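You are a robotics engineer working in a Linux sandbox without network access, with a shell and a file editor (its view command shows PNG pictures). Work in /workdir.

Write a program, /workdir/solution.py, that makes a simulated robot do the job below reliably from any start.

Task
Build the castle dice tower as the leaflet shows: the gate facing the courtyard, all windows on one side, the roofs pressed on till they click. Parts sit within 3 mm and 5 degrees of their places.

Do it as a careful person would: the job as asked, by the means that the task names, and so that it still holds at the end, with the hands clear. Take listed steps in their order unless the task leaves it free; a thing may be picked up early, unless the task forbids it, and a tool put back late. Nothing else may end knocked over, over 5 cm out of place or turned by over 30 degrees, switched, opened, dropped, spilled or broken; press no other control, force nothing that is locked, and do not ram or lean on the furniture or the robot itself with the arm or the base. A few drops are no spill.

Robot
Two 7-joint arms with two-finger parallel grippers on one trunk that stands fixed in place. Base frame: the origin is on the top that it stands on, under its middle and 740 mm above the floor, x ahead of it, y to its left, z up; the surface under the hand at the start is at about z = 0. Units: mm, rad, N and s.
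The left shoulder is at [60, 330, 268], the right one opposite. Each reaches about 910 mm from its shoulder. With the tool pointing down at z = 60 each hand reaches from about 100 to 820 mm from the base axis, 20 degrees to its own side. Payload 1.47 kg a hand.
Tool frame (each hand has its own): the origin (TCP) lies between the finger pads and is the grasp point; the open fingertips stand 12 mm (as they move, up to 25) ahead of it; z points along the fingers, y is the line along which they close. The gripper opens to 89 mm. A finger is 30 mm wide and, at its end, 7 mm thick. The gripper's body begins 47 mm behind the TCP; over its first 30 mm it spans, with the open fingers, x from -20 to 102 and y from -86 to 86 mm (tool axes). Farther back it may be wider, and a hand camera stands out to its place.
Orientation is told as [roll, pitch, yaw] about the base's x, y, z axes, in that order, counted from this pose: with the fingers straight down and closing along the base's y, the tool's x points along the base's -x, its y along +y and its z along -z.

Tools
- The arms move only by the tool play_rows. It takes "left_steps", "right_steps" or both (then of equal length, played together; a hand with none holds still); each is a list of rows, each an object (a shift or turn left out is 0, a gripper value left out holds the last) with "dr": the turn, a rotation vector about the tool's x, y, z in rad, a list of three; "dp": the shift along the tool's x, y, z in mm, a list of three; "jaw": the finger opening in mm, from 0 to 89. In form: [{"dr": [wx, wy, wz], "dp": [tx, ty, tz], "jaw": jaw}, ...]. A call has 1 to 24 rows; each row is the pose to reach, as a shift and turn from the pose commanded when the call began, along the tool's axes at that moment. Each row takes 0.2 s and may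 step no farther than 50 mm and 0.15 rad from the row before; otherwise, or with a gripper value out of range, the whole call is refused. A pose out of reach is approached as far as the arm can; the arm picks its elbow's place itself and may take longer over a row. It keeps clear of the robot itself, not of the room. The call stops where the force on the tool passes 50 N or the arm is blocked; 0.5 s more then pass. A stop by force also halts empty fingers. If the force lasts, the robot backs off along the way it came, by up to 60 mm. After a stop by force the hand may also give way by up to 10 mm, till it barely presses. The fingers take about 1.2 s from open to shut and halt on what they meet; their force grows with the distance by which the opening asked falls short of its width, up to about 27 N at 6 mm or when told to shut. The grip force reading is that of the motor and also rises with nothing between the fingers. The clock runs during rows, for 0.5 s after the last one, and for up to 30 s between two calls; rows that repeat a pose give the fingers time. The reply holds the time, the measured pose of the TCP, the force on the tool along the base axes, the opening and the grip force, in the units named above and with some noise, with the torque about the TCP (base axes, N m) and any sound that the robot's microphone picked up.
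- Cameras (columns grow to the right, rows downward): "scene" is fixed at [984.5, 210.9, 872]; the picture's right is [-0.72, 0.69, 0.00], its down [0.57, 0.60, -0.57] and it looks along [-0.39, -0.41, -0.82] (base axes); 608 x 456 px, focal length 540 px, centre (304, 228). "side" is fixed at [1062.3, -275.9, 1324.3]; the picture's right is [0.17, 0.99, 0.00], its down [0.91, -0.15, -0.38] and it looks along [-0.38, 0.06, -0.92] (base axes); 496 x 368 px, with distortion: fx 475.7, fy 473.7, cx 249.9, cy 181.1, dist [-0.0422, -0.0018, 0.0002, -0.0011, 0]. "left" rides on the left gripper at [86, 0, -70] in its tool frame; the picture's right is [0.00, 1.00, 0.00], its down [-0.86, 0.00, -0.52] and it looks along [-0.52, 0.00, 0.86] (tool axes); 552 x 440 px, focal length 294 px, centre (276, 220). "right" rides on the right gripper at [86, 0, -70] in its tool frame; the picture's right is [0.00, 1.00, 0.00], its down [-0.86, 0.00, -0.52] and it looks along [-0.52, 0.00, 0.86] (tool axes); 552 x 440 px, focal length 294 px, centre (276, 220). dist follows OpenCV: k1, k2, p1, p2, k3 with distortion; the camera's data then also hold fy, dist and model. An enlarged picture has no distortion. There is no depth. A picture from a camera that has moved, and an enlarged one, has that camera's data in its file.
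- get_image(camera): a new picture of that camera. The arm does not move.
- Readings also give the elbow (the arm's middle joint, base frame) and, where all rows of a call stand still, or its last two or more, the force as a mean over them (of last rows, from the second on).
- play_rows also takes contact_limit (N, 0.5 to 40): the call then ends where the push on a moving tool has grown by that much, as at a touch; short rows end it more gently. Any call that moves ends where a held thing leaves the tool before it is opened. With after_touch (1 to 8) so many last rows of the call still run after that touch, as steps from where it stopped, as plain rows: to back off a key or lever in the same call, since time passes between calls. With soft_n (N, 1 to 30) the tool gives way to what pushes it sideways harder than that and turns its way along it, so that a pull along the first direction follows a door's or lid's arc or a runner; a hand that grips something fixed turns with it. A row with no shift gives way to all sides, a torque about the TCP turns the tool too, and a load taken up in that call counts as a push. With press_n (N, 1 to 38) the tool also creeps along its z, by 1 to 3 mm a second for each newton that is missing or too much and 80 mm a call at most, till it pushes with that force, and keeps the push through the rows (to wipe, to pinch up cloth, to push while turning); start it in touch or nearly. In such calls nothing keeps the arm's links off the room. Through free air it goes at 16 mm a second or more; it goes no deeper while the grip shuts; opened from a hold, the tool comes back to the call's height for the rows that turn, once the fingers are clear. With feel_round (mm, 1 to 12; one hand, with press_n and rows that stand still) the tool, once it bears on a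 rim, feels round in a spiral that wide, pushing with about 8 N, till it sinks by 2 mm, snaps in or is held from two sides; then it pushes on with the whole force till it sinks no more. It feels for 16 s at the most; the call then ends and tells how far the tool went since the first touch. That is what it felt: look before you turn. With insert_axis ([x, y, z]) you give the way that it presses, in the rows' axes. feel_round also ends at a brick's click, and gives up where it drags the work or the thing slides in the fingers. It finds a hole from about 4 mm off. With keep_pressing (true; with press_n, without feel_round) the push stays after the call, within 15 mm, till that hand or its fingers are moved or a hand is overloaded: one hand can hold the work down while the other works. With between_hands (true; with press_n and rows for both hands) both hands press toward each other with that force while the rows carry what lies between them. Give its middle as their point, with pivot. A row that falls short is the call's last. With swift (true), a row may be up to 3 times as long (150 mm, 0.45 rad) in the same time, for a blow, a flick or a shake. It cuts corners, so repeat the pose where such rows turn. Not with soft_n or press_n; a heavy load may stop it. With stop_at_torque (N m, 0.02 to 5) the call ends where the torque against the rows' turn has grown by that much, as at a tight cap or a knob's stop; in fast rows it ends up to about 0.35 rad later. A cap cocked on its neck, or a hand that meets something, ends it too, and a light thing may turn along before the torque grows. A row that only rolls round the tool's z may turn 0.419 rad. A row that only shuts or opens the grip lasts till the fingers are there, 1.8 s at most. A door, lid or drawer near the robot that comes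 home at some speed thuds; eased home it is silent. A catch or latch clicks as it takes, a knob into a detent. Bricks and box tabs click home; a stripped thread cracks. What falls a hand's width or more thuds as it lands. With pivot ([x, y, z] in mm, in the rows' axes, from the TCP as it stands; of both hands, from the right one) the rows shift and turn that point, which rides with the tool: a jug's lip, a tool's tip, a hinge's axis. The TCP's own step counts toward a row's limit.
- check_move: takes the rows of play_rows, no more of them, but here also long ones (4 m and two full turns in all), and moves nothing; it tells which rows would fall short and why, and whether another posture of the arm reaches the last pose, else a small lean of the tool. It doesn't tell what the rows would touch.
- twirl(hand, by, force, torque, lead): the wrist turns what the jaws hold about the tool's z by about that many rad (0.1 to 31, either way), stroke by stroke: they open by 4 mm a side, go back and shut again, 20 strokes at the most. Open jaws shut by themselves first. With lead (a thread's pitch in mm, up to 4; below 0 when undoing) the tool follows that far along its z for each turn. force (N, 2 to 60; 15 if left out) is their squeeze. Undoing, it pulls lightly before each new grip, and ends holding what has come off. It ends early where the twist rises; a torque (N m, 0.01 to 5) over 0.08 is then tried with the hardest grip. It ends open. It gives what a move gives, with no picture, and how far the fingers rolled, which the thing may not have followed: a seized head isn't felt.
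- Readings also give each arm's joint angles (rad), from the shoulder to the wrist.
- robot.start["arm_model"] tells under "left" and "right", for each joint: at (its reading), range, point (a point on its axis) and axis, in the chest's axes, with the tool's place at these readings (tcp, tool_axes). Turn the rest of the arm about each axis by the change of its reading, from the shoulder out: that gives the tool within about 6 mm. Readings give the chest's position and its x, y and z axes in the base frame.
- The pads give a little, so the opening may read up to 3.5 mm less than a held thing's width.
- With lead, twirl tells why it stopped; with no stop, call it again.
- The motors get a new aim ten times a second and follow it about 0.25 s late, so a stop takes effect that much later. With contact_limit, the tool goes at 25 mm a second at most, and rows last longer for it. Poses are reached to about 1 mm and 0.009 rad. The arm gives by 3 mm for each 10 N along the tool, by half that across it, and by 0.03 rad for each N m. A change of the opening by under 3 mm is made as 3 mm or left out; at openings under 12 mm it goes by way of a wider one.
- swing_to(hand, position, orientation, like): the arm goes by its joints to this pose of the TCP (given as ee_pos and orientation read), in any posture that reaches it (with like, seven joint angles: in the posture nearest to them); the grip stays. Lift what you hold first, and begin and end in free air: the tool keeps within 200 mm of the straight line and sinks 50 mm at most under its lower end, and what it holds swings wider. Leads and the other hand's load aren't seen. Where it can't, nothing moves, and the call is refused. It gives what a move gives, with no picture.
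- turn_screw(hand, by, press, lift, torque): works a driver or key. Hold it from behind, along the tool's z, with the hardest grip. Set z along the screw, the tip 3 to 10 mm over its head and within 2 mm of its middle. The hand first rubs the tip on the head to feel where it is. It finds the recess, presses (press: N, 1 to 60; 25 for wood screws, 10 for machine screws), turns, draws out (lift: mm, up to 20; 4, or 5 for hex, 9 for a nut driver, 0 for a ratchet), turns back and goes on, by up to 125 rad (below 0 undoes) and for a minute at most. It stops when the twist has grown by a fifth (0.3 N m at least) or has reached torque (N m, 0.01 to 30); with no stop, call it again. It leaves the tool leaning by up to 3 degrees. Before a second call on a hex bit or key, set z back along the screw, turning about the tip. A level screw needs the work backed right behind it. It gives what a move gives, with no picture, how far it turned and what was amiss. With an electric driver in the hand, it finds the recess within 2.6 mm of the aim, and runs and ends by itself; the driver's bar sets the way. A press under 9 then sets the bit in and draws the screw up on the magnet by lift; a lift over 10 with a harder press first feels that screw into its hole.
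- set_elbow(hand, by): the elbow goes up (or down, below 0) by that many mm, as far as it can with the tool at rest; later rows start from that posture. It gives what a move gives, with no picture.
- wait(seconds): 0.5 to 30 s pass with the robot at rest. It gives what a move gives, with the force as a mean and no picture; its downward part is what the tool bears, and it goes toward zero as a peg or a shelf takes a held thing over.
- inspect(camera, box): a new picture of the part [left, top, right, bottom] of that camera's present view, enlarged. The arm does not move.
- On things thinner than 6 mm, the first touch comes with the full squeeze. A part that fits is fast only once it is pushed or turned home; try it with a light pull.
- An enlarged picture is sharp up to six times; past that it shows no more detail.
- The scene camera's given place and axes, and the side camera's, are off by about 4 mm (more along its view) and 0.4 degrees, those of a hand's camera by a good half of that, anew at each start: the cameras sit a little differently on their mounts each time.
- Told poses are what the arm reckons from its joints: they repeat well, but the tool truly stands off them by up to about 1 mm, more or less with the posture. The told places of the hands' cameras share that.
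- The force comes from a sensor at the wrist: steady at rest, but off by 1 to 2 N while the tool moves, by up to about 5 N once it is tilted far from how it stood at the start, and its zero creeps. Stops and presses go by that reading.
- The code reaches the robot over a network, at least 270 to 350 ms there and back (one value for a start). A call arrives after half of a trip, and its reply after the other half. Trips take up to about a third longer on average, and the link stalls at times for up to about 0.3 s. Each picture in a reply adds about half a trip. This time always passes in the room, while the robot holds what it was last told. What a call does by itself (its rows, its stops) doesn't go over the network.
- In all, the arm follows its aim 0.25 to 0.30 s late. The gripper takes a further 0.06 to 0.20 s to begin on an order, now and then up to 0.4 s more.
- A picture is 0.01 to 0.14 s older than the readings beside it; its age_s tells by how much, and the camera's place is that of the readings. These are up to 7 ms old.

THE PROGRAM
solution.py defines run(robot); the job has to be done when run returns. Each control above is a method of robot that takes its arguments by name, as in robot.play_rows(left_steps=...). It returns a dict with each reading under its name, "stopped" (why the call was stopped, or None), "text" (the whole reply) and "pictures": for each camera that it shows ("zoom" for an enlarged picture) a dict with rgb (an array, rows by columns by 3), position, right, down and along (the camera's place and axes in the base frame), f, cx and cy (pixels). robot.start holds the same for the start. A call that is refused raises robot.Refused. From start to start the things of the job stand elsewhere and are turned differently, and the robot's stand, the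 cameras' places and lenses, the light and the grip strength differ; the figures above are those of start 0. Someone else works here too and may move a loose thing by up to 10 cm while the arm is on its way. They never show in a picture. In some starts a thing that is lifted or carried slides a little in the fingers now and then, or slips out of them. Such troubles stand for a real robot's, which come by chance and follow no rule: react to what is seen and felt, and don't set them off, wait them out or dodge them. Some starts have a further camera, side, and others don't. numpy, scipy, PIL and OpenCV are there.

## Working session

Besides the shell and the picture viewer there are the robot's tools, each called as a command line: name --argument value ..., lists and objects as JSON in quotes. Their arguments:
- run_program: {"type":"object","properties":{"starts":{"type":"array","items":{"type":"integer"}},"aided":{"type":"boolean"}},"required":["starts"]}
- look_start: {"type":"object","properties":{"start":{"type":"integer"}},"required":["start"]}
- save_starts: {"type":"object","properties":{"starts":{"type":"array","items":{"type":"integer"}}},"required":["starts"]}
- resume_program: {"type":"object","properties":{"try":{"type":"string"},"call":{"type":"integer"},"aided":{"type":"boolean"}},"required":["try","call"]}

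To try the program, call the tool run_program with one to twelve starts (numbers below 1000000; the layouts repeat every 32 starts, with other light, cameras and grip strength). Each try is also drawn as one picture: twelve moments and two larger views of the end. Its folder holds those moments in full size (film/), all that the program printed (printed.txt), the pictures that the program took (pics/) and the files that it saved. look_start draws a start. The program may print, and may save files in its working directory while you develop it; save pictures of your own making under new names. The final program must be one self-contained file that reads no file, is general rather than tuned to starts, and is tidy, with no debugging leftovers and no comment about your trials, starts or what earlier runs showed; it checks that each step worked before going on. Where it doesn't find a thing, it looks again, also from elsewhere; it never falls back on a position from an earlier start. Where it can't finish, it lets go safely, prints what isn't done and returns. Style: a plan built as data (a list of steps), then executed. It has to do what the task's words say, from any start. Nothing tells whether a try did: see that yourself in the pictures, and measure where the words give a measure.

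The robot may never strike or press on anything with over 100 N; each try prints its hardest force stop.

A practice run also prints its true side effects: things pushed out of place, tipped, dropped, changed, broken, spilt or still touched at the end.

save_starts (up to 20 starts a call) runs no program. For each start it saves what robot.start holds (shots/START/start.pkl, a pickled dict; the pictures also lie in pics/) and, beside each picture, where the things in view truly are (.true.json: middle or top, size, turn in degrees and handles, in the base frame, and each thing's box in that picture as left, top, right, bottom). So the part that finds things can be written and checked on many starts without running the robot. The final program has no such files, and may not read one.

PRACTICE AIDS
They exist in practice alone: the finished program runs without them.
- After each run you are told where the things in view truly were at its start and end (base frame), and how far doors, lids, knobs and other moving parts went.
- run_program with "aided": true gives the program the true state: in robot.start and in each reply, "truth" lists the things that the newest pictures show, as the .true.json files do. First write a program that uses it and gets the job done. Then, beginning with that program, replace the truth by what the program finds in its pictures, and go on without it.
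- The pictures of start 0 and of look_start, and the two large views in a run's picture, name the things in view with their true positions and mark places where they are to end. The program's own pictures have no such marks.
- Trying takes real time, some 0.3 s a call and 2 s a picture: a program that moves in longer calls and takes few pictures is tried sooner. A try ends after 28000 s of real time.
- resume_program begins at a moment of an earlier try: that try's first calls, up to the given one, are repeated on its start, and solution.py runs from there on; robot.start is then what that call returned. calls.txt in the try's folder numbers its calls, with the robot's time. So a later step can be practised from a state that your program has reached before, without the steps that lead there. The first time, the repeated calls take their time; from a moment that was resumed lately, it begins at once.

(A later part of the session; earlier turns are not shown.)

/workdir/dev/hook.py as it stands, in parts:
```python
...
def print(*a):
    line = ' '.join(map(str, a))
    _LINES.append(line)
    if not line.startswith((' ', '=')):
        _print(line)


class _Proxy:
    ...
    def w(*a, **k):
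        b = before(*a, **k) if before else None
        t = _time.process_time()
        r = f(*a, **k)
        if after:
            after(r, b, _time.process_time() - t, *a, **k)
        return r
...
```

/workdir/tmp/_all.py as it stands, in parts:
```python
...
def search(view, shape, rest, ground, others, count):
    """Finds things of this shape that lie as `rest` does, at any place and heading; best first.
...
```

```bash
cd /workdir && cat > dev/sum.py <<'E'
"""compact summary of a run: one line a part"""
import sys,re
for run in sys.argv[1:]:
    print('#####',run); cur=''
    last=''
    for l in open(f'/workdir/runs/{run}/dev.txt'):
        l=l.rstrip(); t=l.split()
        m=re.match(r'\s+#(\d+) t(\d+)',l)
        if m: last=f'#{m[1]} t{m[2]}'
        if l.startswith('=='):
            print(cur); cur=last+' '+re.sub(r' w[\d.]+ from.*','',l[3:]).replace('  ',' ').replace('tilt ','')+':'
        elif not l.startswith(' '): cur+=f' !!{last} '+l
        elif m and 'heard' in l: cur+=' ['+re.search(r"heard: ([^']*)",l)[1]+']'
        elif t[0].startswith('#') and t[1]=='look': cur+=f' L{t[2]}' if t[3] in('sight','overview') else ''
        elif t[0] in('sight','follow','confirm','measure_load'): cur+=' '+t[0][0]+re.search(r'q(\d\.\d+)',l)[1].lstrip('0')
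        elif t[0]=='in': cur+=' <'+('ok' if 'True' in l else 'miss')+' '+re.search(r'd\[(.*?)\]',l)[1].split()[2]+'>'
        elif 'REFUSED' in l: cur+=' REFUSED'
    print(cur,last)
E
python dev/sum.py 014_start0 014_start26 | cut -c1-330
```

```text
##### 014_start0
 L0 L2 L3
#12 t41 pillar left c0.0 0>0: L11 s.97 m.77 m.81 f1.00 <ok -6.26> f.99 c.79
#40 t98 pillar right c0.3 0>0: L14 s.92 m.61 m.62 f.98 <ok -6.66> f.98 c.80
#63 t142 short rampart left c0.4 0>0: L17 s.80 m.76 m.70 f.98 <miss 0.95> m.67 m.71 f.94 <ok -5.62> f.90 c.72
#99 t205 long rampart left c0.1 0>0: L21 s.82 m.72 m.73 f.99 <ok -5.66> f.94 c.74
#123 t248 long rampart left c0.9 15>15: L24 s.81 !!#132 t262 fetch long rampart: the left arm finds no clear way m.86 m.86
#142 t279 long rampart left c0.9 15>15: L26 s.87 m.76 m.75 f.86 <ok -5.77> f.86 c.88
#160 t311 gatehouse right c0.3 0>0: L29 s1.00 m.89 f.98 <ok -6.47> f.94 c.97
#182 t352 beige storey right c0.0 0>0: L32 s.99 m.88 f.88 <ok -6.91> f.78 c.99
#201 t387 purple storey right c0.0 0>0: L35 s.99 m.95 f.95 <ok -6.73> f.84 c1.00
#223 t424 crown right c0.1 0>0: L38 s.00 !!#227 t429 fetch crown: the crown is not where it was L39
#231 t437 crown right c0.0 0>0: L40 s.90 m.76 m.76 f.97 <ok -6.23> f.58 c.88
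#251 t478 roof right c3.4 42>75: L43 s.85
#256 t496 roof right c4.0 27>90: L44 s.76 REFUSED REFUSED REFUSED REFUSED m.81 m.70 f.50 m.79 m.79 f.58 <miss 2.34> m.77 m.77 f.55 <miss 2.4> m.77 m.77 f.58 <miss 2.16> m.78 m.78 f.48 <miss 2.15> m.77 m.77 f.55 <miss 2.24> m.78 m.78 f.57 <miss 2.23> m.76 m.76 f.55 <miss 2.2> m.77 m.77 f.55 <miss 2.35> !!#331 t611 fetch roof: the
#346 t638 roof right c4.2 27>90: L55 s.78 m.78 m.87 f.45 m.81 m.81 f.55 <miss 3.46> m.78 m.78 f.53 <miss 3.41> m.77 m.77 f.54 <miss 3.35> m.78 m.78 f.54 <miss 3.42> m.79 m.80 f.53 <miss 3.32> m.77 m.77 f.58 <miss 3.53> m.78 m.78 f.51 <miss 3.34> m.77 m.77 f.52 <miss 3.3> !!#418 t748 fetch roof: the roof does not go into its plac
#427 t766 roof right c4.4 27>90: L66 s.79 m.77 m.83 f.51 m.64 m.73 f.51 <miss 2.81> m.75 m.75 f.54 <miss 2.87> m.74 m.75 f.48 <miss 2.95> m.77 m.77 f.52 <miss 2.65> m.76 m.76 f.39 L73 m.82 m.82 f.51 <miss 3.42> m.71 m.71 f.39 L76 m.82 m.83 f.53 <miss 2.99> m.77 m.77 f.48 <miss 2.76> m.75 m.75 f.47 <miss 2.97> !!#510 t903 fetch r
#519 t924 roof right c4.2 27>90: L81 s.77 m.80 m.88 f.45 L83 m.88 f.41 L85 m.90 f.43 L87 !!#559 t997 fetch roof: the crown does not show under the roof m.73 m.66
#568 t1016 roof right c4.3 27>90: L89 s.78 m.82 m.89 f.52 m.76 m.83 f.56 <miss 2.6> m.74 m.80 f.58 <miss 2.63> m.75 m.82 f.51 <miss 2.68> m.75 m.81 f.54 <miss 2.71> m.75 m.81 f.57 <miss 2.77> m.79 m.80 f.52 <miss 2.75> m.79 m.82 f.53 <miss 2.75> m.75 m.79 f.55 <miss 2.72> !!#631 t1114 fetch roof: the roof does not go into its pl
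#642 t1135 roof right c4.0 27>90: L100 s.76 REFUSED REFUSED REFUSED REFUSED REFUSED REFUSED REFUSED m.59 m.76 f.54 m.71 m.71 f.46 <miss 2.92> m.70 m.70 f.55 <miss 2.99> m.69 m.69 f.54 <miss 2.88> m.71 m.71 f.55 <miss 2.73> m.72 m.72 f.54 <miss 2.91> m.67 m.67 f.52 <miss 2.67> m.69 m.69 f.55 <miss 2.7> m.70 m.71 f.51 <miss 2.71> 
#747 t1290 roof right c4.2 27>90: L111 s.77 m.77 m.89 f.54 m.80 m.80 f.56 <miss 3.71> m.77 m.77 f.51 <miss 3.73> m.77 m.77 f.57 <miss 3.78> m.78 m.78 f.54 <miss 3.55> m.76 m.77 f.54 <miss 3.74> m.80 m.80 f.55 <miss 3.76> m.78 m.78 f.52 <miss 3.78> m.76 m.76 f.54 <miss 3.5> !!#810 t1387 fetch roof: the roof does not go into its p
#819 t1405 roof right c4.0 27>90: L122 s.78 REFUSED REFUSED REFUSED REFUSED REFUSED REFUSED REFUSED m.72 m.83 f.51 m.78 m.77 f.53 <miss 3.06> m.79 m.78 f.56 <miss 2.84> m.76 m.76 f.54 <miss 2.86> m.77 m.77 f.53 <miss 3.1> m.78 m.77 f.51 <miss 3.06> m.79 m.79 f.55 <miss 2.97> m.76 m.76 f.55 <miss 2.61> m.76 m.75 f.54 <miss 2.88> 
##### 014_start26
 L0 L2 L3
#12 t42 pillar right c0.3 0>0: L12 s.89 m.56 m.64 f1.00 <ok -6.79> f.99 c.85
#43 t106 pillar right c0.0 0>0: L15 s.93 m.52 m.54 f1.00 <ok -6.18> f.97 c.85
#65 t147 short rampart left c3.0 30>30: L18 s.77 m.59 m.67 f.90 <miss -2.51> m.54 m.74 f.80 <miss 6.46> m.74 m.72 f.76 <miss 5.68> m.73 m.71 f.67 <miss 3.39> m.66 m.75 f.86 <miss 3.63> m.88 f.36 !!#136 t258 fetch short rampart: the left arm finds no clear way m.77 m.74 L26
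#148 t281 short rampart RELAY left c0.3 1>0: L27 s.56
#152 t289 short rampart RELAY left c0.0 0>0: L28 s.56 !!#155 t296 fetch short rampart: the short rampart is not where it was L29 L33 L37 L38 L42 L46 L50
#194 t366 short rampart RELAY left c0.0 0>0: L51 s.64 m.57 m.64
#212 t402 short rampart right c0.3 0>0: L53 s.65
#215 t410 short rampart right c0.0 0>0: L54 s.78 m.60 m.69 f.99 <miss 5.49> m.69 m.65 f.98 <miss 5.88> m.63 m.66 f.97 <miss 5.19> m.73 m.73 f.99 <miss 6.07> m.66 m.67 f.98 <miss 5.12> m.70 m.72 f.98 <miss 6.26> m.63 m.69 f.95 <miss 5.17> m.69 m.72 f.98 <miss 6.19> !!#298 t530 fetch short rampart: the short rampart does not go in
#307 t545 short rampart right c0.0 0>0: L64 s.68 m.71 m.77 f1.00 <ok -4.97> f.95 c.64
#328 t582 long rampart right c0.3 8>7: L67 s.85 m.70 m.69 f1.00 <ok -5.56> f.99 c.83
#352 t626 long rampart left c0.7 7>7: L70 s.87 m.77 m.77 f.97 <ok -6.05> f.96 c.76
#375 t667 gatehouse right c0.7 0>0: L73 s1.00 m.96 f1.00 <ok -6.48> f.99 c.93
#399 t709 beige storey right c0.4 0>0: L76 s.93 m.89 f1.00 <ok -6.22> f.83 c.98
#421 t753 purple storey right c0.4 0>0: L79 s.99 m.84 m.85 f.98 <ok -6.63> f.94 c.99
#442 t790 crown right c0.1 0>0: L82 s.89 !!#451 t806 fetch crown: the fingers did not get hold of the crown L83
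#453 t810 crown right c0.0 0>0: L84 s.90 m.77 m.78 f.99 <ok -6.11> f.75 c.89
#473 t847 roof right c3.7 27>90: L87 s.75 m.77 m.88 f.41 L89 m.86 m.86 f.43 L91 m.87 m.87 f.40 L93 !!#515 t927 fetch roof: the crown does not show under the roof m.80 m.80
#526 t947 roof right c3.8 27>90: L95 s.76 m.88 m.87 f.47 m.80 m.80 f.53 <miss 3.08> m.79 m.81 f.47 <miss 3.08> m.79 m.80 f.48 <miss 2.99> m.82 m.82 f.45 <miss 3.26> m.78 m.79 f.51 <miss 3.1> m.78 m.78 f.53 <miss 3.1> m.81 m.80 f.50 <miss 2.99> m.78 m.79 f.49 <miss 2.89> !!#590 t1048 fetch roof: the roof does not go into its plac
#602 t1070 roof right c3.9 27>90: L106 s.77 m.80 m.80 f.48 m.74 m.74 f.48 <miss 3.43> m.75 m.76 f.44 L110 m.79 m.79 f.42 L112 m.79 m.79 f.47 <miss 3.49> m.71 m.72 f.47 <miss 3.79> m.72 m.71 f.49 <miss 3.65> m.72 m.72 f.48 <miss 3.51> m.72 m.73 f.49 <miss 3.67> m.71 m.71 f.48 <miss 3.82> m.71 m.70 f.47 <miss 3.57> !!#688 t1204 fe
#700 t1226 roof right c3.9 27>90: L121 s.74 m.79 m.82 f.39 L123 m.80 m.81 f.38 L125 m.80 m.84 f.43 L127 !!#740 t1299 fetch roof: the crown does not show under the roof m.83 m.85
#752 t1321 roof right c4.0 27>90: L129 s.72 m.74 m.76 f.35 L131 m.81 m.80 f.36 L133 m.82 m.78 f.33 L135 !!#792 t1392 fetch roof: the crown does not show under the roof m.66 m.68
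#804 t1413 roof right c4.0 27>90: L137 s.81 m.86 m.88 f.40 L139 m.87 m.88 f.47 m.80 m.79 f.46 <miss 4.23> m.80 m.81 f.47 <miss 4.16> m.80 m.81 f.41 L144 m.89 f.43 L146 m.88 f.45 <miss 3.9> m.82 m.82 f.41 L149 m.84 m.88 f.40 L151 m.87 m.88 f.47 <miss 3.79> m.83 m.80 f.48 <miss 3.84> m.82 m.81 f.46 <miss 3.71> m.80 m.81 f.46 <miss
#958 t1655 roof right c4.1 26>90: L163 s.76 m.88 m.88 f.37 L165 m.87 m.88 f.41 L167 m.86 m.87 f.37 L169 !!#998 t1725 fetch roof: the crown does not show under the roof m.79 m.83
#1009 t1745 roof right c4.1 26>90: L171 s.75 m.71 m.65 f.45 L173 m.79 m.81 f.33 L175 m.89 f.39 L177 !!#1049 t1817 fetch roof: the crown does not show under the roof m.78 m.81 !!#1061 t1838 Stopped: gave up on the roof !!#1064 t1844 Not done: fetch roof, press roof, fetch red pennant, fetch yellow pennant #1064 t1844
```

```bash
cd /workdir && ls && wc -l src/* && ls runs && cat dev/mk.sh && cat dev/hook.py
```

```text
dev
pics
runs
shots
solution.py
src
start0
tmp
   81 src/a_head.py
  341 src/b_shapes.py
  356 src/c_vision.py
  203 src/d_arm.py
  162 src/e_planner.py
  237 src/f_table.py
  324 src/g_builder.py
 1704 total
002_start1
004_start2
005_start2
006_start0
007_start2
008_start2
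009_start0
010_start0
011_start0
012_start1
012_start10
012_start14
012_start25
012_start3
012_start9
013_start0
013_start26
014_start0
014_start26
#!/bin/bash
cd /workdir; if [ "$1" = final ]; then cat src/*.py > solution.py; else cat src/*.py dev/hook.py $1 > solution.py; fi
python -c "import solution" && python -m pyflakes solution.py 2>/dev/null | head


# ---- development log
import pickle as _pickle, time as _time, sys as _sys, traceback as _tb
np.set_printoptions(precision=2, suppress=True, linewidth=250)
_LOG, _STATE, _LINES, _print = [], {}, [], print


def print(*a):
    line = ' '.join(map(str, a))
    _LINES.append(line)
    if not line.startswith((' ', '=')):
        _print(line)


class _Proxy:
    def __init__(self, robot):
        self._r, self.start, self.Refused, self.n = robot, robot.start, robot.Refused, 0

    def __getattr__(self, name):
        def call(**kw):
            self.n += 1
            try:
                r = getattr(self._r, name)(**kw)
            except self.Refused as e:
                print(f'    #{self.n} REFUSED {name} {e}')
                raise
            side = kw.get('hand') or ('left' if 'left_steps' in kw else 'right' if 'right_steps' in kw else None)
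            if side:
                rows = kw.get(side + '_steps', [{}])
                opt = {k: np.round(v, 2).tolist() for k, v in kw.items() if k in ('contact_limit', 'press_n', 'insert_axis')}
                heard = [l for l in r['text'].split('\n') if l.startswith('heard')]
                who = [f.f_code.co_name for f, _ in _tb.walk_stack(_sys._getframe(1))]
                who = [w for w in who if w not in ('play', 'glide', 'carry', 'w', 'swing', 'bear_down', 'call')][:2]
                print(f"    #{self.n} t{r['t']:.0f} {side[0]} {name[:5]} {'<'.join(who)} n{len(rows)} {opt or ''} p{np.array(r[side + '_ee_pos'])} "
                      f"F{np.array(r[side + '_wrist_force'])} o{r[side + '_opening']} {heard or ''} {(r['stopped'] or '')[:90]}")
            return r
        return call


def _wrap(owner, name, after=None, before=None):
    f = getattr(owner, name) if not isinstance(owner, dict) else owner[name]

    def w(*a, **k):
        b = before(*a, **k) if before else None
        t = _time.process_time()
        r = f(*a, **k)
        if after:
            after(r, b, _time.process_time() - t, *a, **k)
        return r
    owner.__setitem__(name, w) if isinstance(owner, dict) else setattr(owner, name, w)


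def _v(pose):
    return f"{pose[:3, 3]} h{heading(pose) / DEG:.1f} l{lean(pose) / DEG:.1f}"


def _d(a, b):
    v = to_vector(inv(a) @ b)
    return f"d{v[:3]} r{v[3:] / DEG}"


def _name(shape):
    return next((k for k, s in SHAPES.items() if s is shape), '?')


def _looked(view, b, dt, arm, points=None):
    table = _STATE['table']
    who = [f.f_code.co_name for f, _ in _tb.walk_stack(_sys._getframe(1)) if f.f_code.co_name != 'w'][0]
    view.entry = dict(n=table.robot.n, who=who, side=arm.side, pose=view.pose, f=view.f, cx=view.centre[0] + .5, cy=view.centre[1] + .5,
                      png=cv2.imencode('.png', view.rgb)[1], mat=view.mat, tool=arm.tool, opening=arm.opening, fits=[],
                      things=[(t.kind, t.pose, t.seat, t is arm.load) for t in table.known()], leaflet=table.leaflet[1])
    _LOG.append(view.entry)
    print(f'    #{table.robot.n} look {len(_LOG) - 1} {who}')


def _fitted(r, b, dt, view, shape, pose, *a, **k):
    who = [f.f_code.co_name for f, _ in _tb.walk_stack(_sys._getframe(1)) if f.f_code.co_name != 'w'][0]
    if who not in ('lock_on', 'search', 'calibrate') and hasattr(view, 'entry'):
        view.entry['fits'].append((who, _name(shape), pose, r.pose, r.quality))
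        print(f'      {who} {_name(shape)} q{r.quality:.2f} {_d(pose, r.pose)}')


def _sighted(r, b, dt, table, thing, pose, view, others):
    view.entry['fits'].append(('note', thing.kind, pose, thing.pose, 1))
    print(f'      seen {thing.kind} {_v(thing.pose)}')


def _chosen(r, b, dt, table, thing, goals):
    way, relay = r
    goal = goals[way.goal] if relay is None else relay
    print(f"== {thing.kind} {'RELAY' * (relay is not None)} {way.arm.side} c{way.cost:.1f} tilt {lean(way.source @ way.grip.hold @ DOWN) / DEG:.0f}>"
          f"{lean(goal @ way.grip.hold @ DOWN) / DEG:.0f} w{way.grip.width} from {_v(thing.pose)} to {_v(goal)} ({dt:.0f}s)")


def _played(r, b, dt, arm, rows, **options):
    if arm.load and 'mouth' in _STATE:
        print(f"         rel {_d(_STATE['mouth'], arm.load.pose)}")


def _enter(table, arm, mouth, fitting, attempt):
    _STATE['mouth'] = mouth


def _leave(r, b, dt, table, arm, mouth, fitting, attempt):
    del _STATE['mouth']
    print(f"   in {arm.load.kind} attempt {attempt} {r} {_d(mouth, arm.load.pose)}")


_wrap(Arm, 'look', _looked)
_wrap(Arm, 'play', _played)
_wrap(globals(), 'fit', _fitted)
_wrap(globals(), 'lock_on', _fitted)
_wrap(Table, 'note_sighting', _sighted)
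_wrap(Table, 'candidates', lambda r, b, dt, table, view, thing, others: print(
    f'      search {thing.kind} {dt:.0f}s', *[f'{x.quality:.2f}@{x.pose[0, 3]:.0f},{x.pose[1, 3]:.0f}' + 'L' * int(lean(x.pose) > .2) for x in r[:6]]))
_wrap(Table, '__init__', lambda r, b, dt, table, *a: _STATE.update(table=table))
_wrap(Table, 'survey', lambda r, b, dt, table: print('   leaflet', LEAFLETS.index(table.leaflet[0]), _v(table.leaflet[1])))
_wrap(Builder, 'choose', _chosen)
_wrap(Builder, 'dip_in', _leave, _enter)
_wrap(Builder, 'drop_in', _leave, _enter)
_run = run


def run(robot):
    try:
        _run(_Proxy(robot))
    finally:
        _pickle.dump(_LOG, open('log.pkl', 'wb'))
        open('dev.txt', 'w').write('\n'.join(_LINES) + '\n')
```

```bash
cd /workdir && cat src/a_head.py src/b_shapes.py
```

```text
"""Builds the castle dice tower of the leaflet with two arms and their cameras.

Units are mm, rad and N. Poses are 4 x 4 matrices in the base frame. A part's own frame has
its origin under its middle and z up; x runs along a rampart, toward the gate, along a flag,
and on the courtyard from the tower to the pillars. Windows lie on the -y side.
"""
from dataclasses import dataclass, replace
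from functools import cached_property, lru_cache, partial
from itertools import product

import cv2
import numpy as np
from numpy.linalg import inv, norm
from scipy.spatial import ConvexHull
from scipy.spatial.transform import Rotation

DEG = np.pi / 180
UP = np.array([0.0, 0.0, 1.0])


class Trouble(Exception):
    """A step did not work out."""


# ------------------------------------------------------------------ poses

def frame(xyz=(0, 0, 0), yaw=0.0, pitch=0.0, roll=0.0):
    pose = np.eye(4)
    pose[:3, :3] = Rotation.from_euler("xyz", [roll, pitch, yaw]).as_matrix()
    pose[:3, 3] = xyz
    return pose


def from_vector(v):
    """The pose of a shift v[:3] and a rotation vector v[3:]."""
    pose = np.eye(4)
    pose[:3, :3] = Rotation.from_rotvec(v[3:]).as_matrix()
    pose[:3, 3] = v[:3]
    return pose


def axes_pose(position, axes):
    """The pose with these x, y and z axes."""
    return from_vector(np.r_[position, Rotation.from_matrix(np.transpose(axes)).as_rotvec()])


def to_vector(pose):
    return np.r_[pose[:3, 3], Rotation.from_matrix(pose[:3, :3]).as_rotvec()]


def apply(pose, points):
    return np.asarray(points, float) @ pose[:3, :3].T + pose[:3, 3]


def shifted(pose, by):
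    """The pose moved along the base axes."""
    pose = pose.copy()
    pose[:3, 3] += by
    return pose


def heading(pose):
    return np.arctan2(pose[1, 0], pose[0, 0])


def lean(pose):
    """The angle between the pose's z and the vertical."""
    return np.arccos(np.clip(pose[2, 2], -1, 1))


def angle_between(a, b):
    return norm(to_vector(inv(a) @ b)[3:])


def apart(a, b):
    """The level distance between two poses."""
    return norm(a[:2, 3] - b[:2, 3])


DOWN = np.diag([-1.0, 1.0, -1.0, 1.0])  # the tool at orientation [0, 0, 0]


# ------------------------------------------------------------------ models of the things

class Shape:
    """Convex solids, with the edges that a camera can see on them."""

    def __init__(self, colour=None, turns=1, lying=()):
        self.colour = colour
        self.turns = turns  # how often its edges look the same in a full turn; 0 for a round thing
        self.rests = [np.eye(4)] + [frame(pitch=p * DEG, roll=r * DEG) for p, r in lying]
        self.steady = self.rests[:2]  # the ways in which it may be set down
        self.solids, self.edges, self.flanks, self.pinches = [], [], [], []
        self.painted = self.solids  # the solids that bear its colour
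        self.ramp = self.window = self.holder = self.marks = None
        self.wobble = 0.004  # how far it may lean where it stands
        self.sketches = {}

    def outline(self, points, closed=True):
        points = [np.array(p, float) for p in points]
        self.edges += zip(points, points[1:] + points[:1] if closed else points[1:])

    def rectangle(self, x0, x1, y0, y1, z):
        self.outline([(x0, y0, z), (x1, y0, z), (x1, y1, z), (x0, y1, z)])

    def uprights(self, x0, x1, y0, y1, z0, z1):
        for x, y in product((x0, x1), (y0, y1)):
            self.outline([(x, y, z0), (x, y, z1)], closed=False)

    def block(self, x0, x1, y0, y1, z0, z1):
        self.solids.append(np.array(list(product((x0, x1), (y0, y1), (z0, z1))), float))

    def box(self, x0, x1, y0, y1, z0, z1, rims=None):
        self.block(x0, x1, y0, y1, z0, z1)
        self.uprights(x0, x1, y0, y1, z0, z1)
        for z in (z0, z1) if rims is None else rims:
            self.rectangle(x0, x1, y0, y1, z)

    @staticmethod
    def circle(x, y, z, radius, count=20):
        angles = np.arange(count) * 2 * np.pi / count
        return np.c_[x + radius * np.cos(angles), y + radius * np.sin(angles), np.full(count, z)]

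    def ring(self, x, y, z, radius):
        count = int(np.clip(4 * radius, 10, 32))
        self.outline(self.circle(x, y, z, radius / np.cos(np.pi / count), count))

    def cone(self, x, y, z0, r0, z1, r1):
        self.solids.append(np.r_[self.circle(x, y, z0, r0), self.circle(x, y, z1, r1)])
        self.flanks.append((x, y, z0, r0, z1, r1))

    def pinch(self, point, yaw, width, depths, offsets=(0, -5, 5, -9, 9), cost=0.0):
        """A place to take it by, across y turned by `yaw`; the fingertips go one of the depths past the point."""
        self.pinches.append((frame(point, yaw * DEG), width, depths, offsets, cost))

    @cached_property
    def corners(self):
        return np.concatenate(self.solids)

    @cached_property
    def middle(self):
        return (self.corners.min(0) + self.corners.max(0)) / 2

    @cached_property
    def radius(self):
        return norm(self.corners - self.middle, axis=1).max()

    @cached_property
    def planes(self):
        """For each solid, its faces as rows [normal, offset]; inside is below zero."""
        return [np.unique(ConvexHull(s).equations.round(4), axis=0) for s in self.solids]

    def stood(self, pose, level):
        """The pose raised or lowered till the thing touches the level."""
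        return shifted(pose, (level - apply(pose, self.corners)[:, 2].min()) * UP)

    def surroundings(self, pose, margin):
        corners = apply(pose, self.corners)
        return np.concatenate([corners + step for step in margin * np.r_[np.eye(3)[:2], -np.eye(3)[:2]]])

    def hides(self, points, eye):
        hidden = np.zeros(len(points), bool)
        for planes in self.planes:
            depth = -(points @ planes[:, :3].T + planes[:, 3]) - 0.06
            rate = (eye - points) @ planes[:, :3].T + 1e-9
            enter = np.where(rate < 0, depth / rate, 0).max(1)
            leave = np.where(rate > 0, depth / rate, 1).min(1)
            hidden |= np.maximum(enter, 0) < np.minimum(leave, 1)
        return hidden

    def distance(self, points):
        """A lower bound on the distance of the points from the thing."""
        return np.min([(points @ p[:, :3].T + p[:, 3]).max(-1) for p in self.planes], axis=0)

    def samples(self, eye, spacing):
        """Points on the edges and outlines that show from the eye, and their directions."""
        lines = list(self.edges)
        for x, y, z0, r0, z1, r1 in self.flanks:
            dx, dy, dz = eye - (x, y, z0)
            cosine = (r0 - dz * (r0 - r1) / (z1 - z0)) / max(np.hypot(dx, dy), 1e-6)
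            if abs(cosine) < 1:
                for a in np.arctan2(dy, dx) + np.array([1, -1]) * np.arccos(cosine):
                    lines.append([(x + r * np.cos(a), y + r * np.sin(a), z) for r, z in ((r0, z0), (r1, z1))])
        lines = np.array(lines, float)
        spans = lines[:, 1] - lines[:, 0]
        lengths = norm(spans, axis=1)
        counts = np.maximum(1, np.round(lengths / spacing)).astype(int)
        which = np.repeat(np.arange(len(lines)), counts)
        along = np.concatenate([(np.arange(n) + 0.5) / n for n in counts])
        points = lines[which, 0] + spans[which] * along[:, None]
        seen = ~self.hides(points, eye)
        return points[seen], (spans / lengths[:, None])[which][seen]

    def sketch(self, eye):
        """Some sixty samples as they show from about the eye's direction."""
        direction = tuple(np.round(6 * (eye - self.middle) / norm(eye - self.middle)))
        if direction not in self.sketches:
            points, directions = self.samples(self.middle + 60 * np.array(direction), self.radius / 10)
            some = np.linspace(0, len(points) - 1, min(60, len(points))).astype(int)
            self.sketches[direction] = points[some], directions[some]
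        return self.sketches[direction]


SOCKET_DEPTH = 6.0  # how far a part goes into the courtyard or the storey under it
COURT_TOP = 14.0
TRAY_FLOOR = 4.0
TOWER_X, PILLAR_X, RAMPART_X, SIDE_Y = -64.0, 81.0, 19.0, 36.0
PEG_XY, TURRET_TOP = 22.0, 33.4


def courtyard_shape():
    shape = Shape("felt")
    shape.block(-100, 100, -50, 50, 0, COURT_TOP)
    shape.rectangle(-100, 100, -50, 50, COURT_TOP)
    shape.rectangle(-34, 70, -31, 31, COURT_TOP + 0.2)
    holes = [(TOWER_X, 0, 24.85, 24.85), (PILLAR_X, 0, 2.58, 23.2)]
    for y in (-SIDE_Y, SIDE_Y):
        holes += [(RAMPART_X, y, 48.25, 2.58), (PILLAR_X, y, 9.18, 9.18)]
    for x, y, a, b in holes:
        shape.rectangle(x - a, x + a, y - b, y + b, COURT_TOP)
    shape.painted = [np.array(list(product((-34, 70), (-31, 31), (COURT_TOP,))), float)]
    return shape


def storey_shape(colour, height, ramp):
    """`ramp` gives x and z of the two ends of the green ramp inside."""
    shape = Shape(colour, turns=4, lying=[(90, 0), (180, 0)])
    shape.block(-28, 28, -28, 28, SOCKET_DEPTH, height)
    shape.block(-24.5, 24.5, -24.5, 24.5, 0, SOCKET_DEPTH)
    shape.uprights(-28, 28, -28, 28, SOCKET_DEPTH, height)
    for half, z in ((28, SOCKET_DEPTH), (28, height), (25.1, height), (24.5, 0)):
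        shape.rectangle(-half, half, -half, half, z)
    walls = Shape()
    for a, b in ((-28, -25.1), (25.1, 28)):
        walls.block(a, b, -28, 28, SOCKET_DEPTH, height)
        walls.block(-28, 28, a, b, SOCKET_DEPTH, height)
    shape.painted = walls.solids
    shape.ramp = np.array(ramp, float)
    shape.pinch((0, 0, height - 9), 90, 56, (9,))
    shape.pinch((0, 0, height - 7), 0, 56, (6,), cost=0.8)
    shape.window = np.array(list(product((-4, 0, 4), (-28.5,), height - np.array([19, 23, 27]))))
    return shape


def crown_shape():
    shape = Shape("stone", turns=4, lying=[(90, 0), (180, 0)])
    wall = Shape()
    wall.block(-27.9, 27.9, 25.05, 28, SOCKET_DEPTH, 21.7)
    wall.box(-5, 5, 25.05, 28, 21.7, 27.6, rims=[27.6])
    wall.outline([(-16, 28, SOCKET_DEPTH), (16, 28, SOCKET_DEPTH)], closed=False)
    for y, side in product((25.05, 28), (-1, 1)):
        wall.outline([(5 * side, y, 21.7), (15 * side, y, 21.7)], closed=False)
    for k in range(4):
        turn = frame(yaw=k * np.pi / 2)
        shape.solids += [apply(turn, s) for s in wall.solids]
        shape.edges += [apply(turn, e) for e in wall.edges]
        x, y, _ = apply(turn, (PEG_XY, PEG_XY, 0))
        shape.cone(x, y, SOCKET_DEPTH, 7.9, TURRET_TOP, 7.9)
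        shape.cone(x, y, TURRET_TOP, 4, 39.3, 4)
        shape.ring(x, y, TURRET_TOP, 7.9)
        shape.ring(x, y, 40, 3.3)
    shape.painted = list(shape.solids)
    shape.block(-24.5, 24.5, -24.5, 24.5, 0, SOCKET_DEPTH)
    shape.pinch((0, 0, 16), 0, 56, (7,), offsets=(0,))
    return shape


def pillar_shape():
    shape = Shape("stone", turns=4, lying=[(87.8, 0), (180, 0)])
    shape.box(-8.85, 8.85, -8.85, 8.85, 0, 30, rims=[0])
    shape.box(-10, 10, -10, 10, 30, 44)
    shape.rectangle(-2.62, 2.62, -2.62, 2.62, 44)
    shape.pinch((0, 0, 37), 0, 20, (7, 4))
    return shape


def rampart_shape(half, merlons):
    shape = Shape("tan", turns=2, lying=[(0, 90)])
    shape.box(-half, half, -2.23, 2.23, 0, 28, rims=[0])
    pitch = (2 * half - 10) / (merlons - 1)
    for k in range(merlons):
        x = k * pitch - half
        shape.box(x, x + 10, -2.23, 2.23, 28, 34, rims=[34])
        if k:
            shape.rectangle(x - pitch + 10, x, -2.23, 2.23, 28)
    shape.pinch((0, 0, 24), 0, 4.5, (6,))
    if half < 35:
        shape.pinch((0, 0, 22), 90, 2 * half, (1.5,), offsets=(0, -12, 12), cost=3.0)
    shape.holder = Shape()
    shape.holder.block(-half - 3.8, half + 3.8, -5.2, 5.2, 0, 6)
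    return shape


def roof_shape():
    shape = Shape("blue", turns=0, lying=[(116.8, 0)])
    shape.cone(0, 0, 0, 10.5, 7.6, 10.5)
    shape.cone(0, 0, 7.6, 10.5, 26, 1.2)
    for z, radius in ((0.4, 10.5), (7.6, 10.5), (26, 1.2), (0, 4.3)):
        shape.ring(0, 0, z, radius)
    shape.pinch((0, 0, 4.5), 0, 21, (2.5, 4), offsets=(0, -2, 2))
    return shape


def pennant_shape(colour):
    shape = Shape(colour, lying=[(0, 90), (0, -90)])
    shape.cone(0, 0, 0.8, 2.25, 51.2, 2.25)
    shape.cone(0, 0, 0, 1.5, 52, 1.5)
    shape.flanks.pop()
    shape.ring(0, 0, 52, 1.5)
    shape.ring(0, 0, 0.8, 2.25)
    flag = [(2.2, 33.2), (22, 36.6), (22, 46.4), (2.2, 49.8)]
    sides = [[(x, y, z) for x, z in flag] for y in (-1.3, 1.3)]
    shape.solids.append(np.concatenate(sides))
    for side in sides:
        shape.outline(side, closed=False)
    for k in (1, 2):
        shape.outline([side[k] for side in sides], closed=False)
    shape.wobble, shape.steady = 0.03, shape.rests[1:]
    shape.pinch((0, 0, 43), 0, 4.5, (7,))
    shape.pinch((9.9, 0, 41.5), 90, 24.3, (1.0,), offsets=(0, -12, 12), cost=3.0)
    shape.holder = Shape()
    shape.holder.cone(0, 0, 0, 6.8, 13, 6.8)
    return shape


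def tray_shape(colour):
    shape = Shape(colour, turns=2)
    for a, b in ((-132, -128), (128, 132)):
        shape.block(-145, 145, a, b, 0, 10)
        shape.block(a + np.sign(a) * 13, b + np.sign(a) * 13, -132, 132, 0, 10)
    shape.block(-145, 145, -132, 132, 0, TRAY_FLOOR - 0.5)
    for side in (-1, 1):
        shape.outline([(-130, 131 * side, 10), (130, 131 * side, 10)], closed=False)
        shape.outline([(144 * side, -117, 10), (144 * side, 117, 10)], closed=False)
    return shape


def leaflet_shape(ridge, back, printed):
    """A tent whose front rises from the y axis to the ridge (x, z), and whose back comes down at x = `back`."""
    def front(across, up):
        return np.array([(v * ridge[0], u, v * ridge[1]) for u, v in product(across, np.divide(up, norm(ridge)))])

    shape, across, length = Shape(), np.linspace(-200, 200, 9), norm(ridge)
    shape.solids.append(np.r_[front((-211, 211), (0, length)), [(back, u, 0) for u in (-211, 211)]])
    paper = np.r_[front(across, np.linspace(100, length - 12, 4)), front(across[:5], (8, 45)), front(across[5:], (5,))]
    shape.marks = [
        ("paper", 1.0, paper),
        ("paper", -0.5, front((-223, 223), np.linspace(20, length - 12, 6))),
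        ("dark", 0.7, front((70, 100, 155, 185), (20, 73))) if printed else ("mat", -0.2, paper),
        ("mat", 0.7, np.array([(10, u, 0) for u in across])),
    ]
    return shape


def headroom_shape():
    """The room that anything on the table may take up."""
    shape = Shape()
    shape.block(200, 900, -900, 900, 0, 265)
    return shape


def stand_shape():
    """The feet of the arms, and the post between them."""
    shape = Shape()
    shape.block(-300, 70, -60, 60, 0, 110)
    shape.block(-300, 25, -30, 30, 0, 900)
    for y in (-330, 330):
        shape.cone(60, y, 0, 70, 190, 70)
    return shape


def column_shape():
    """The room that a parked arm takes up over its foot."""
    shape = Shape()
    shape.cone(0, 0, 0, 80, 620, 80)
    return shape


def fingertip(opening):
    """How far the fingers reach past the TCP; they swing on links of 55 mm."""
    return np.sqrt(55 ** 2 - (opening / 2 - 9) ** 2) - 30.04


@lru_cache(None)
def fingers_shape(opening):
    """The fingers and knuckles, in the tool's frame."""
    shape, y, z = Shape(), opening / 2, fingertip(opening)
    for side in (-1, 1):
        shape.block(-16, 16, side * y, side * (y + 7), z - 39, z)
        shape.block(-10, 10, side * y, side * (y + 14), z - 50, z - 12)
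        shape.block(-19, 19, side * (y + 3), side * (y + 32), -75, z - 39)
    return shape


def pads_shape(opening):
    """The sharp edges of the finger pads, in the tool's frame."""
    shape, y, z = Shape(), opening / 2, fingertip(opening)
    shape.block(-1, 1, -1, 1, -1, 1)
    lines = [[(-10, y, z - 0.55), (10, y, z - 0.55)], [(-9, y, z - 37.74), (9, y, z - 37.74)],
             [(16, y + 6.83, z - 11), (16, y + 6.83, z - 2)]]
    lines += [[(x, y, z - 32), (x, y, z - 5)] for x in (-14.53, 14.53)]
    lines += [[(16, y + 3, z - back), (16, y + 6.2, z - back)] for back in (1.73, 39.1)]
    shape.edges = [np.array(line) * (1, side, 1) for line in lines for side in (-1, 1)]
    return shape


SHAPES = {
    "courtyard": courtyard_shape(),
    "pillar": pillar_shape(),
    "long rampart": rampart_shape(47.9, 6),
    "short rampart": rampart_shape(22.9, 3),
    "gatehouse": storey_shape("stone", 60, [(-25, 50.7), (21, 7.5)]),
    "beige storey": storey_shape("tan", 48, [(-1.8, 17), (25, 38.5)]),
    "purple storey": storey_shape("purple", 48, [(-25, 38.5), (1.8, 17)]),
    "crown": crown_shape(),
    "roof": roof_shape(),
    "red pennant": pennant_shape("red"),
    "yellow pennant": pennant_shape("yellow"),
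    "orange tray": tray_shape("orange"),
    "white tray": tray_shape("white"),
}
LEAFLETS = [leaflet_shape((-151, 262), -300, printed=True), leaflet_shape((-42, 170), -265, printed=False)]
```

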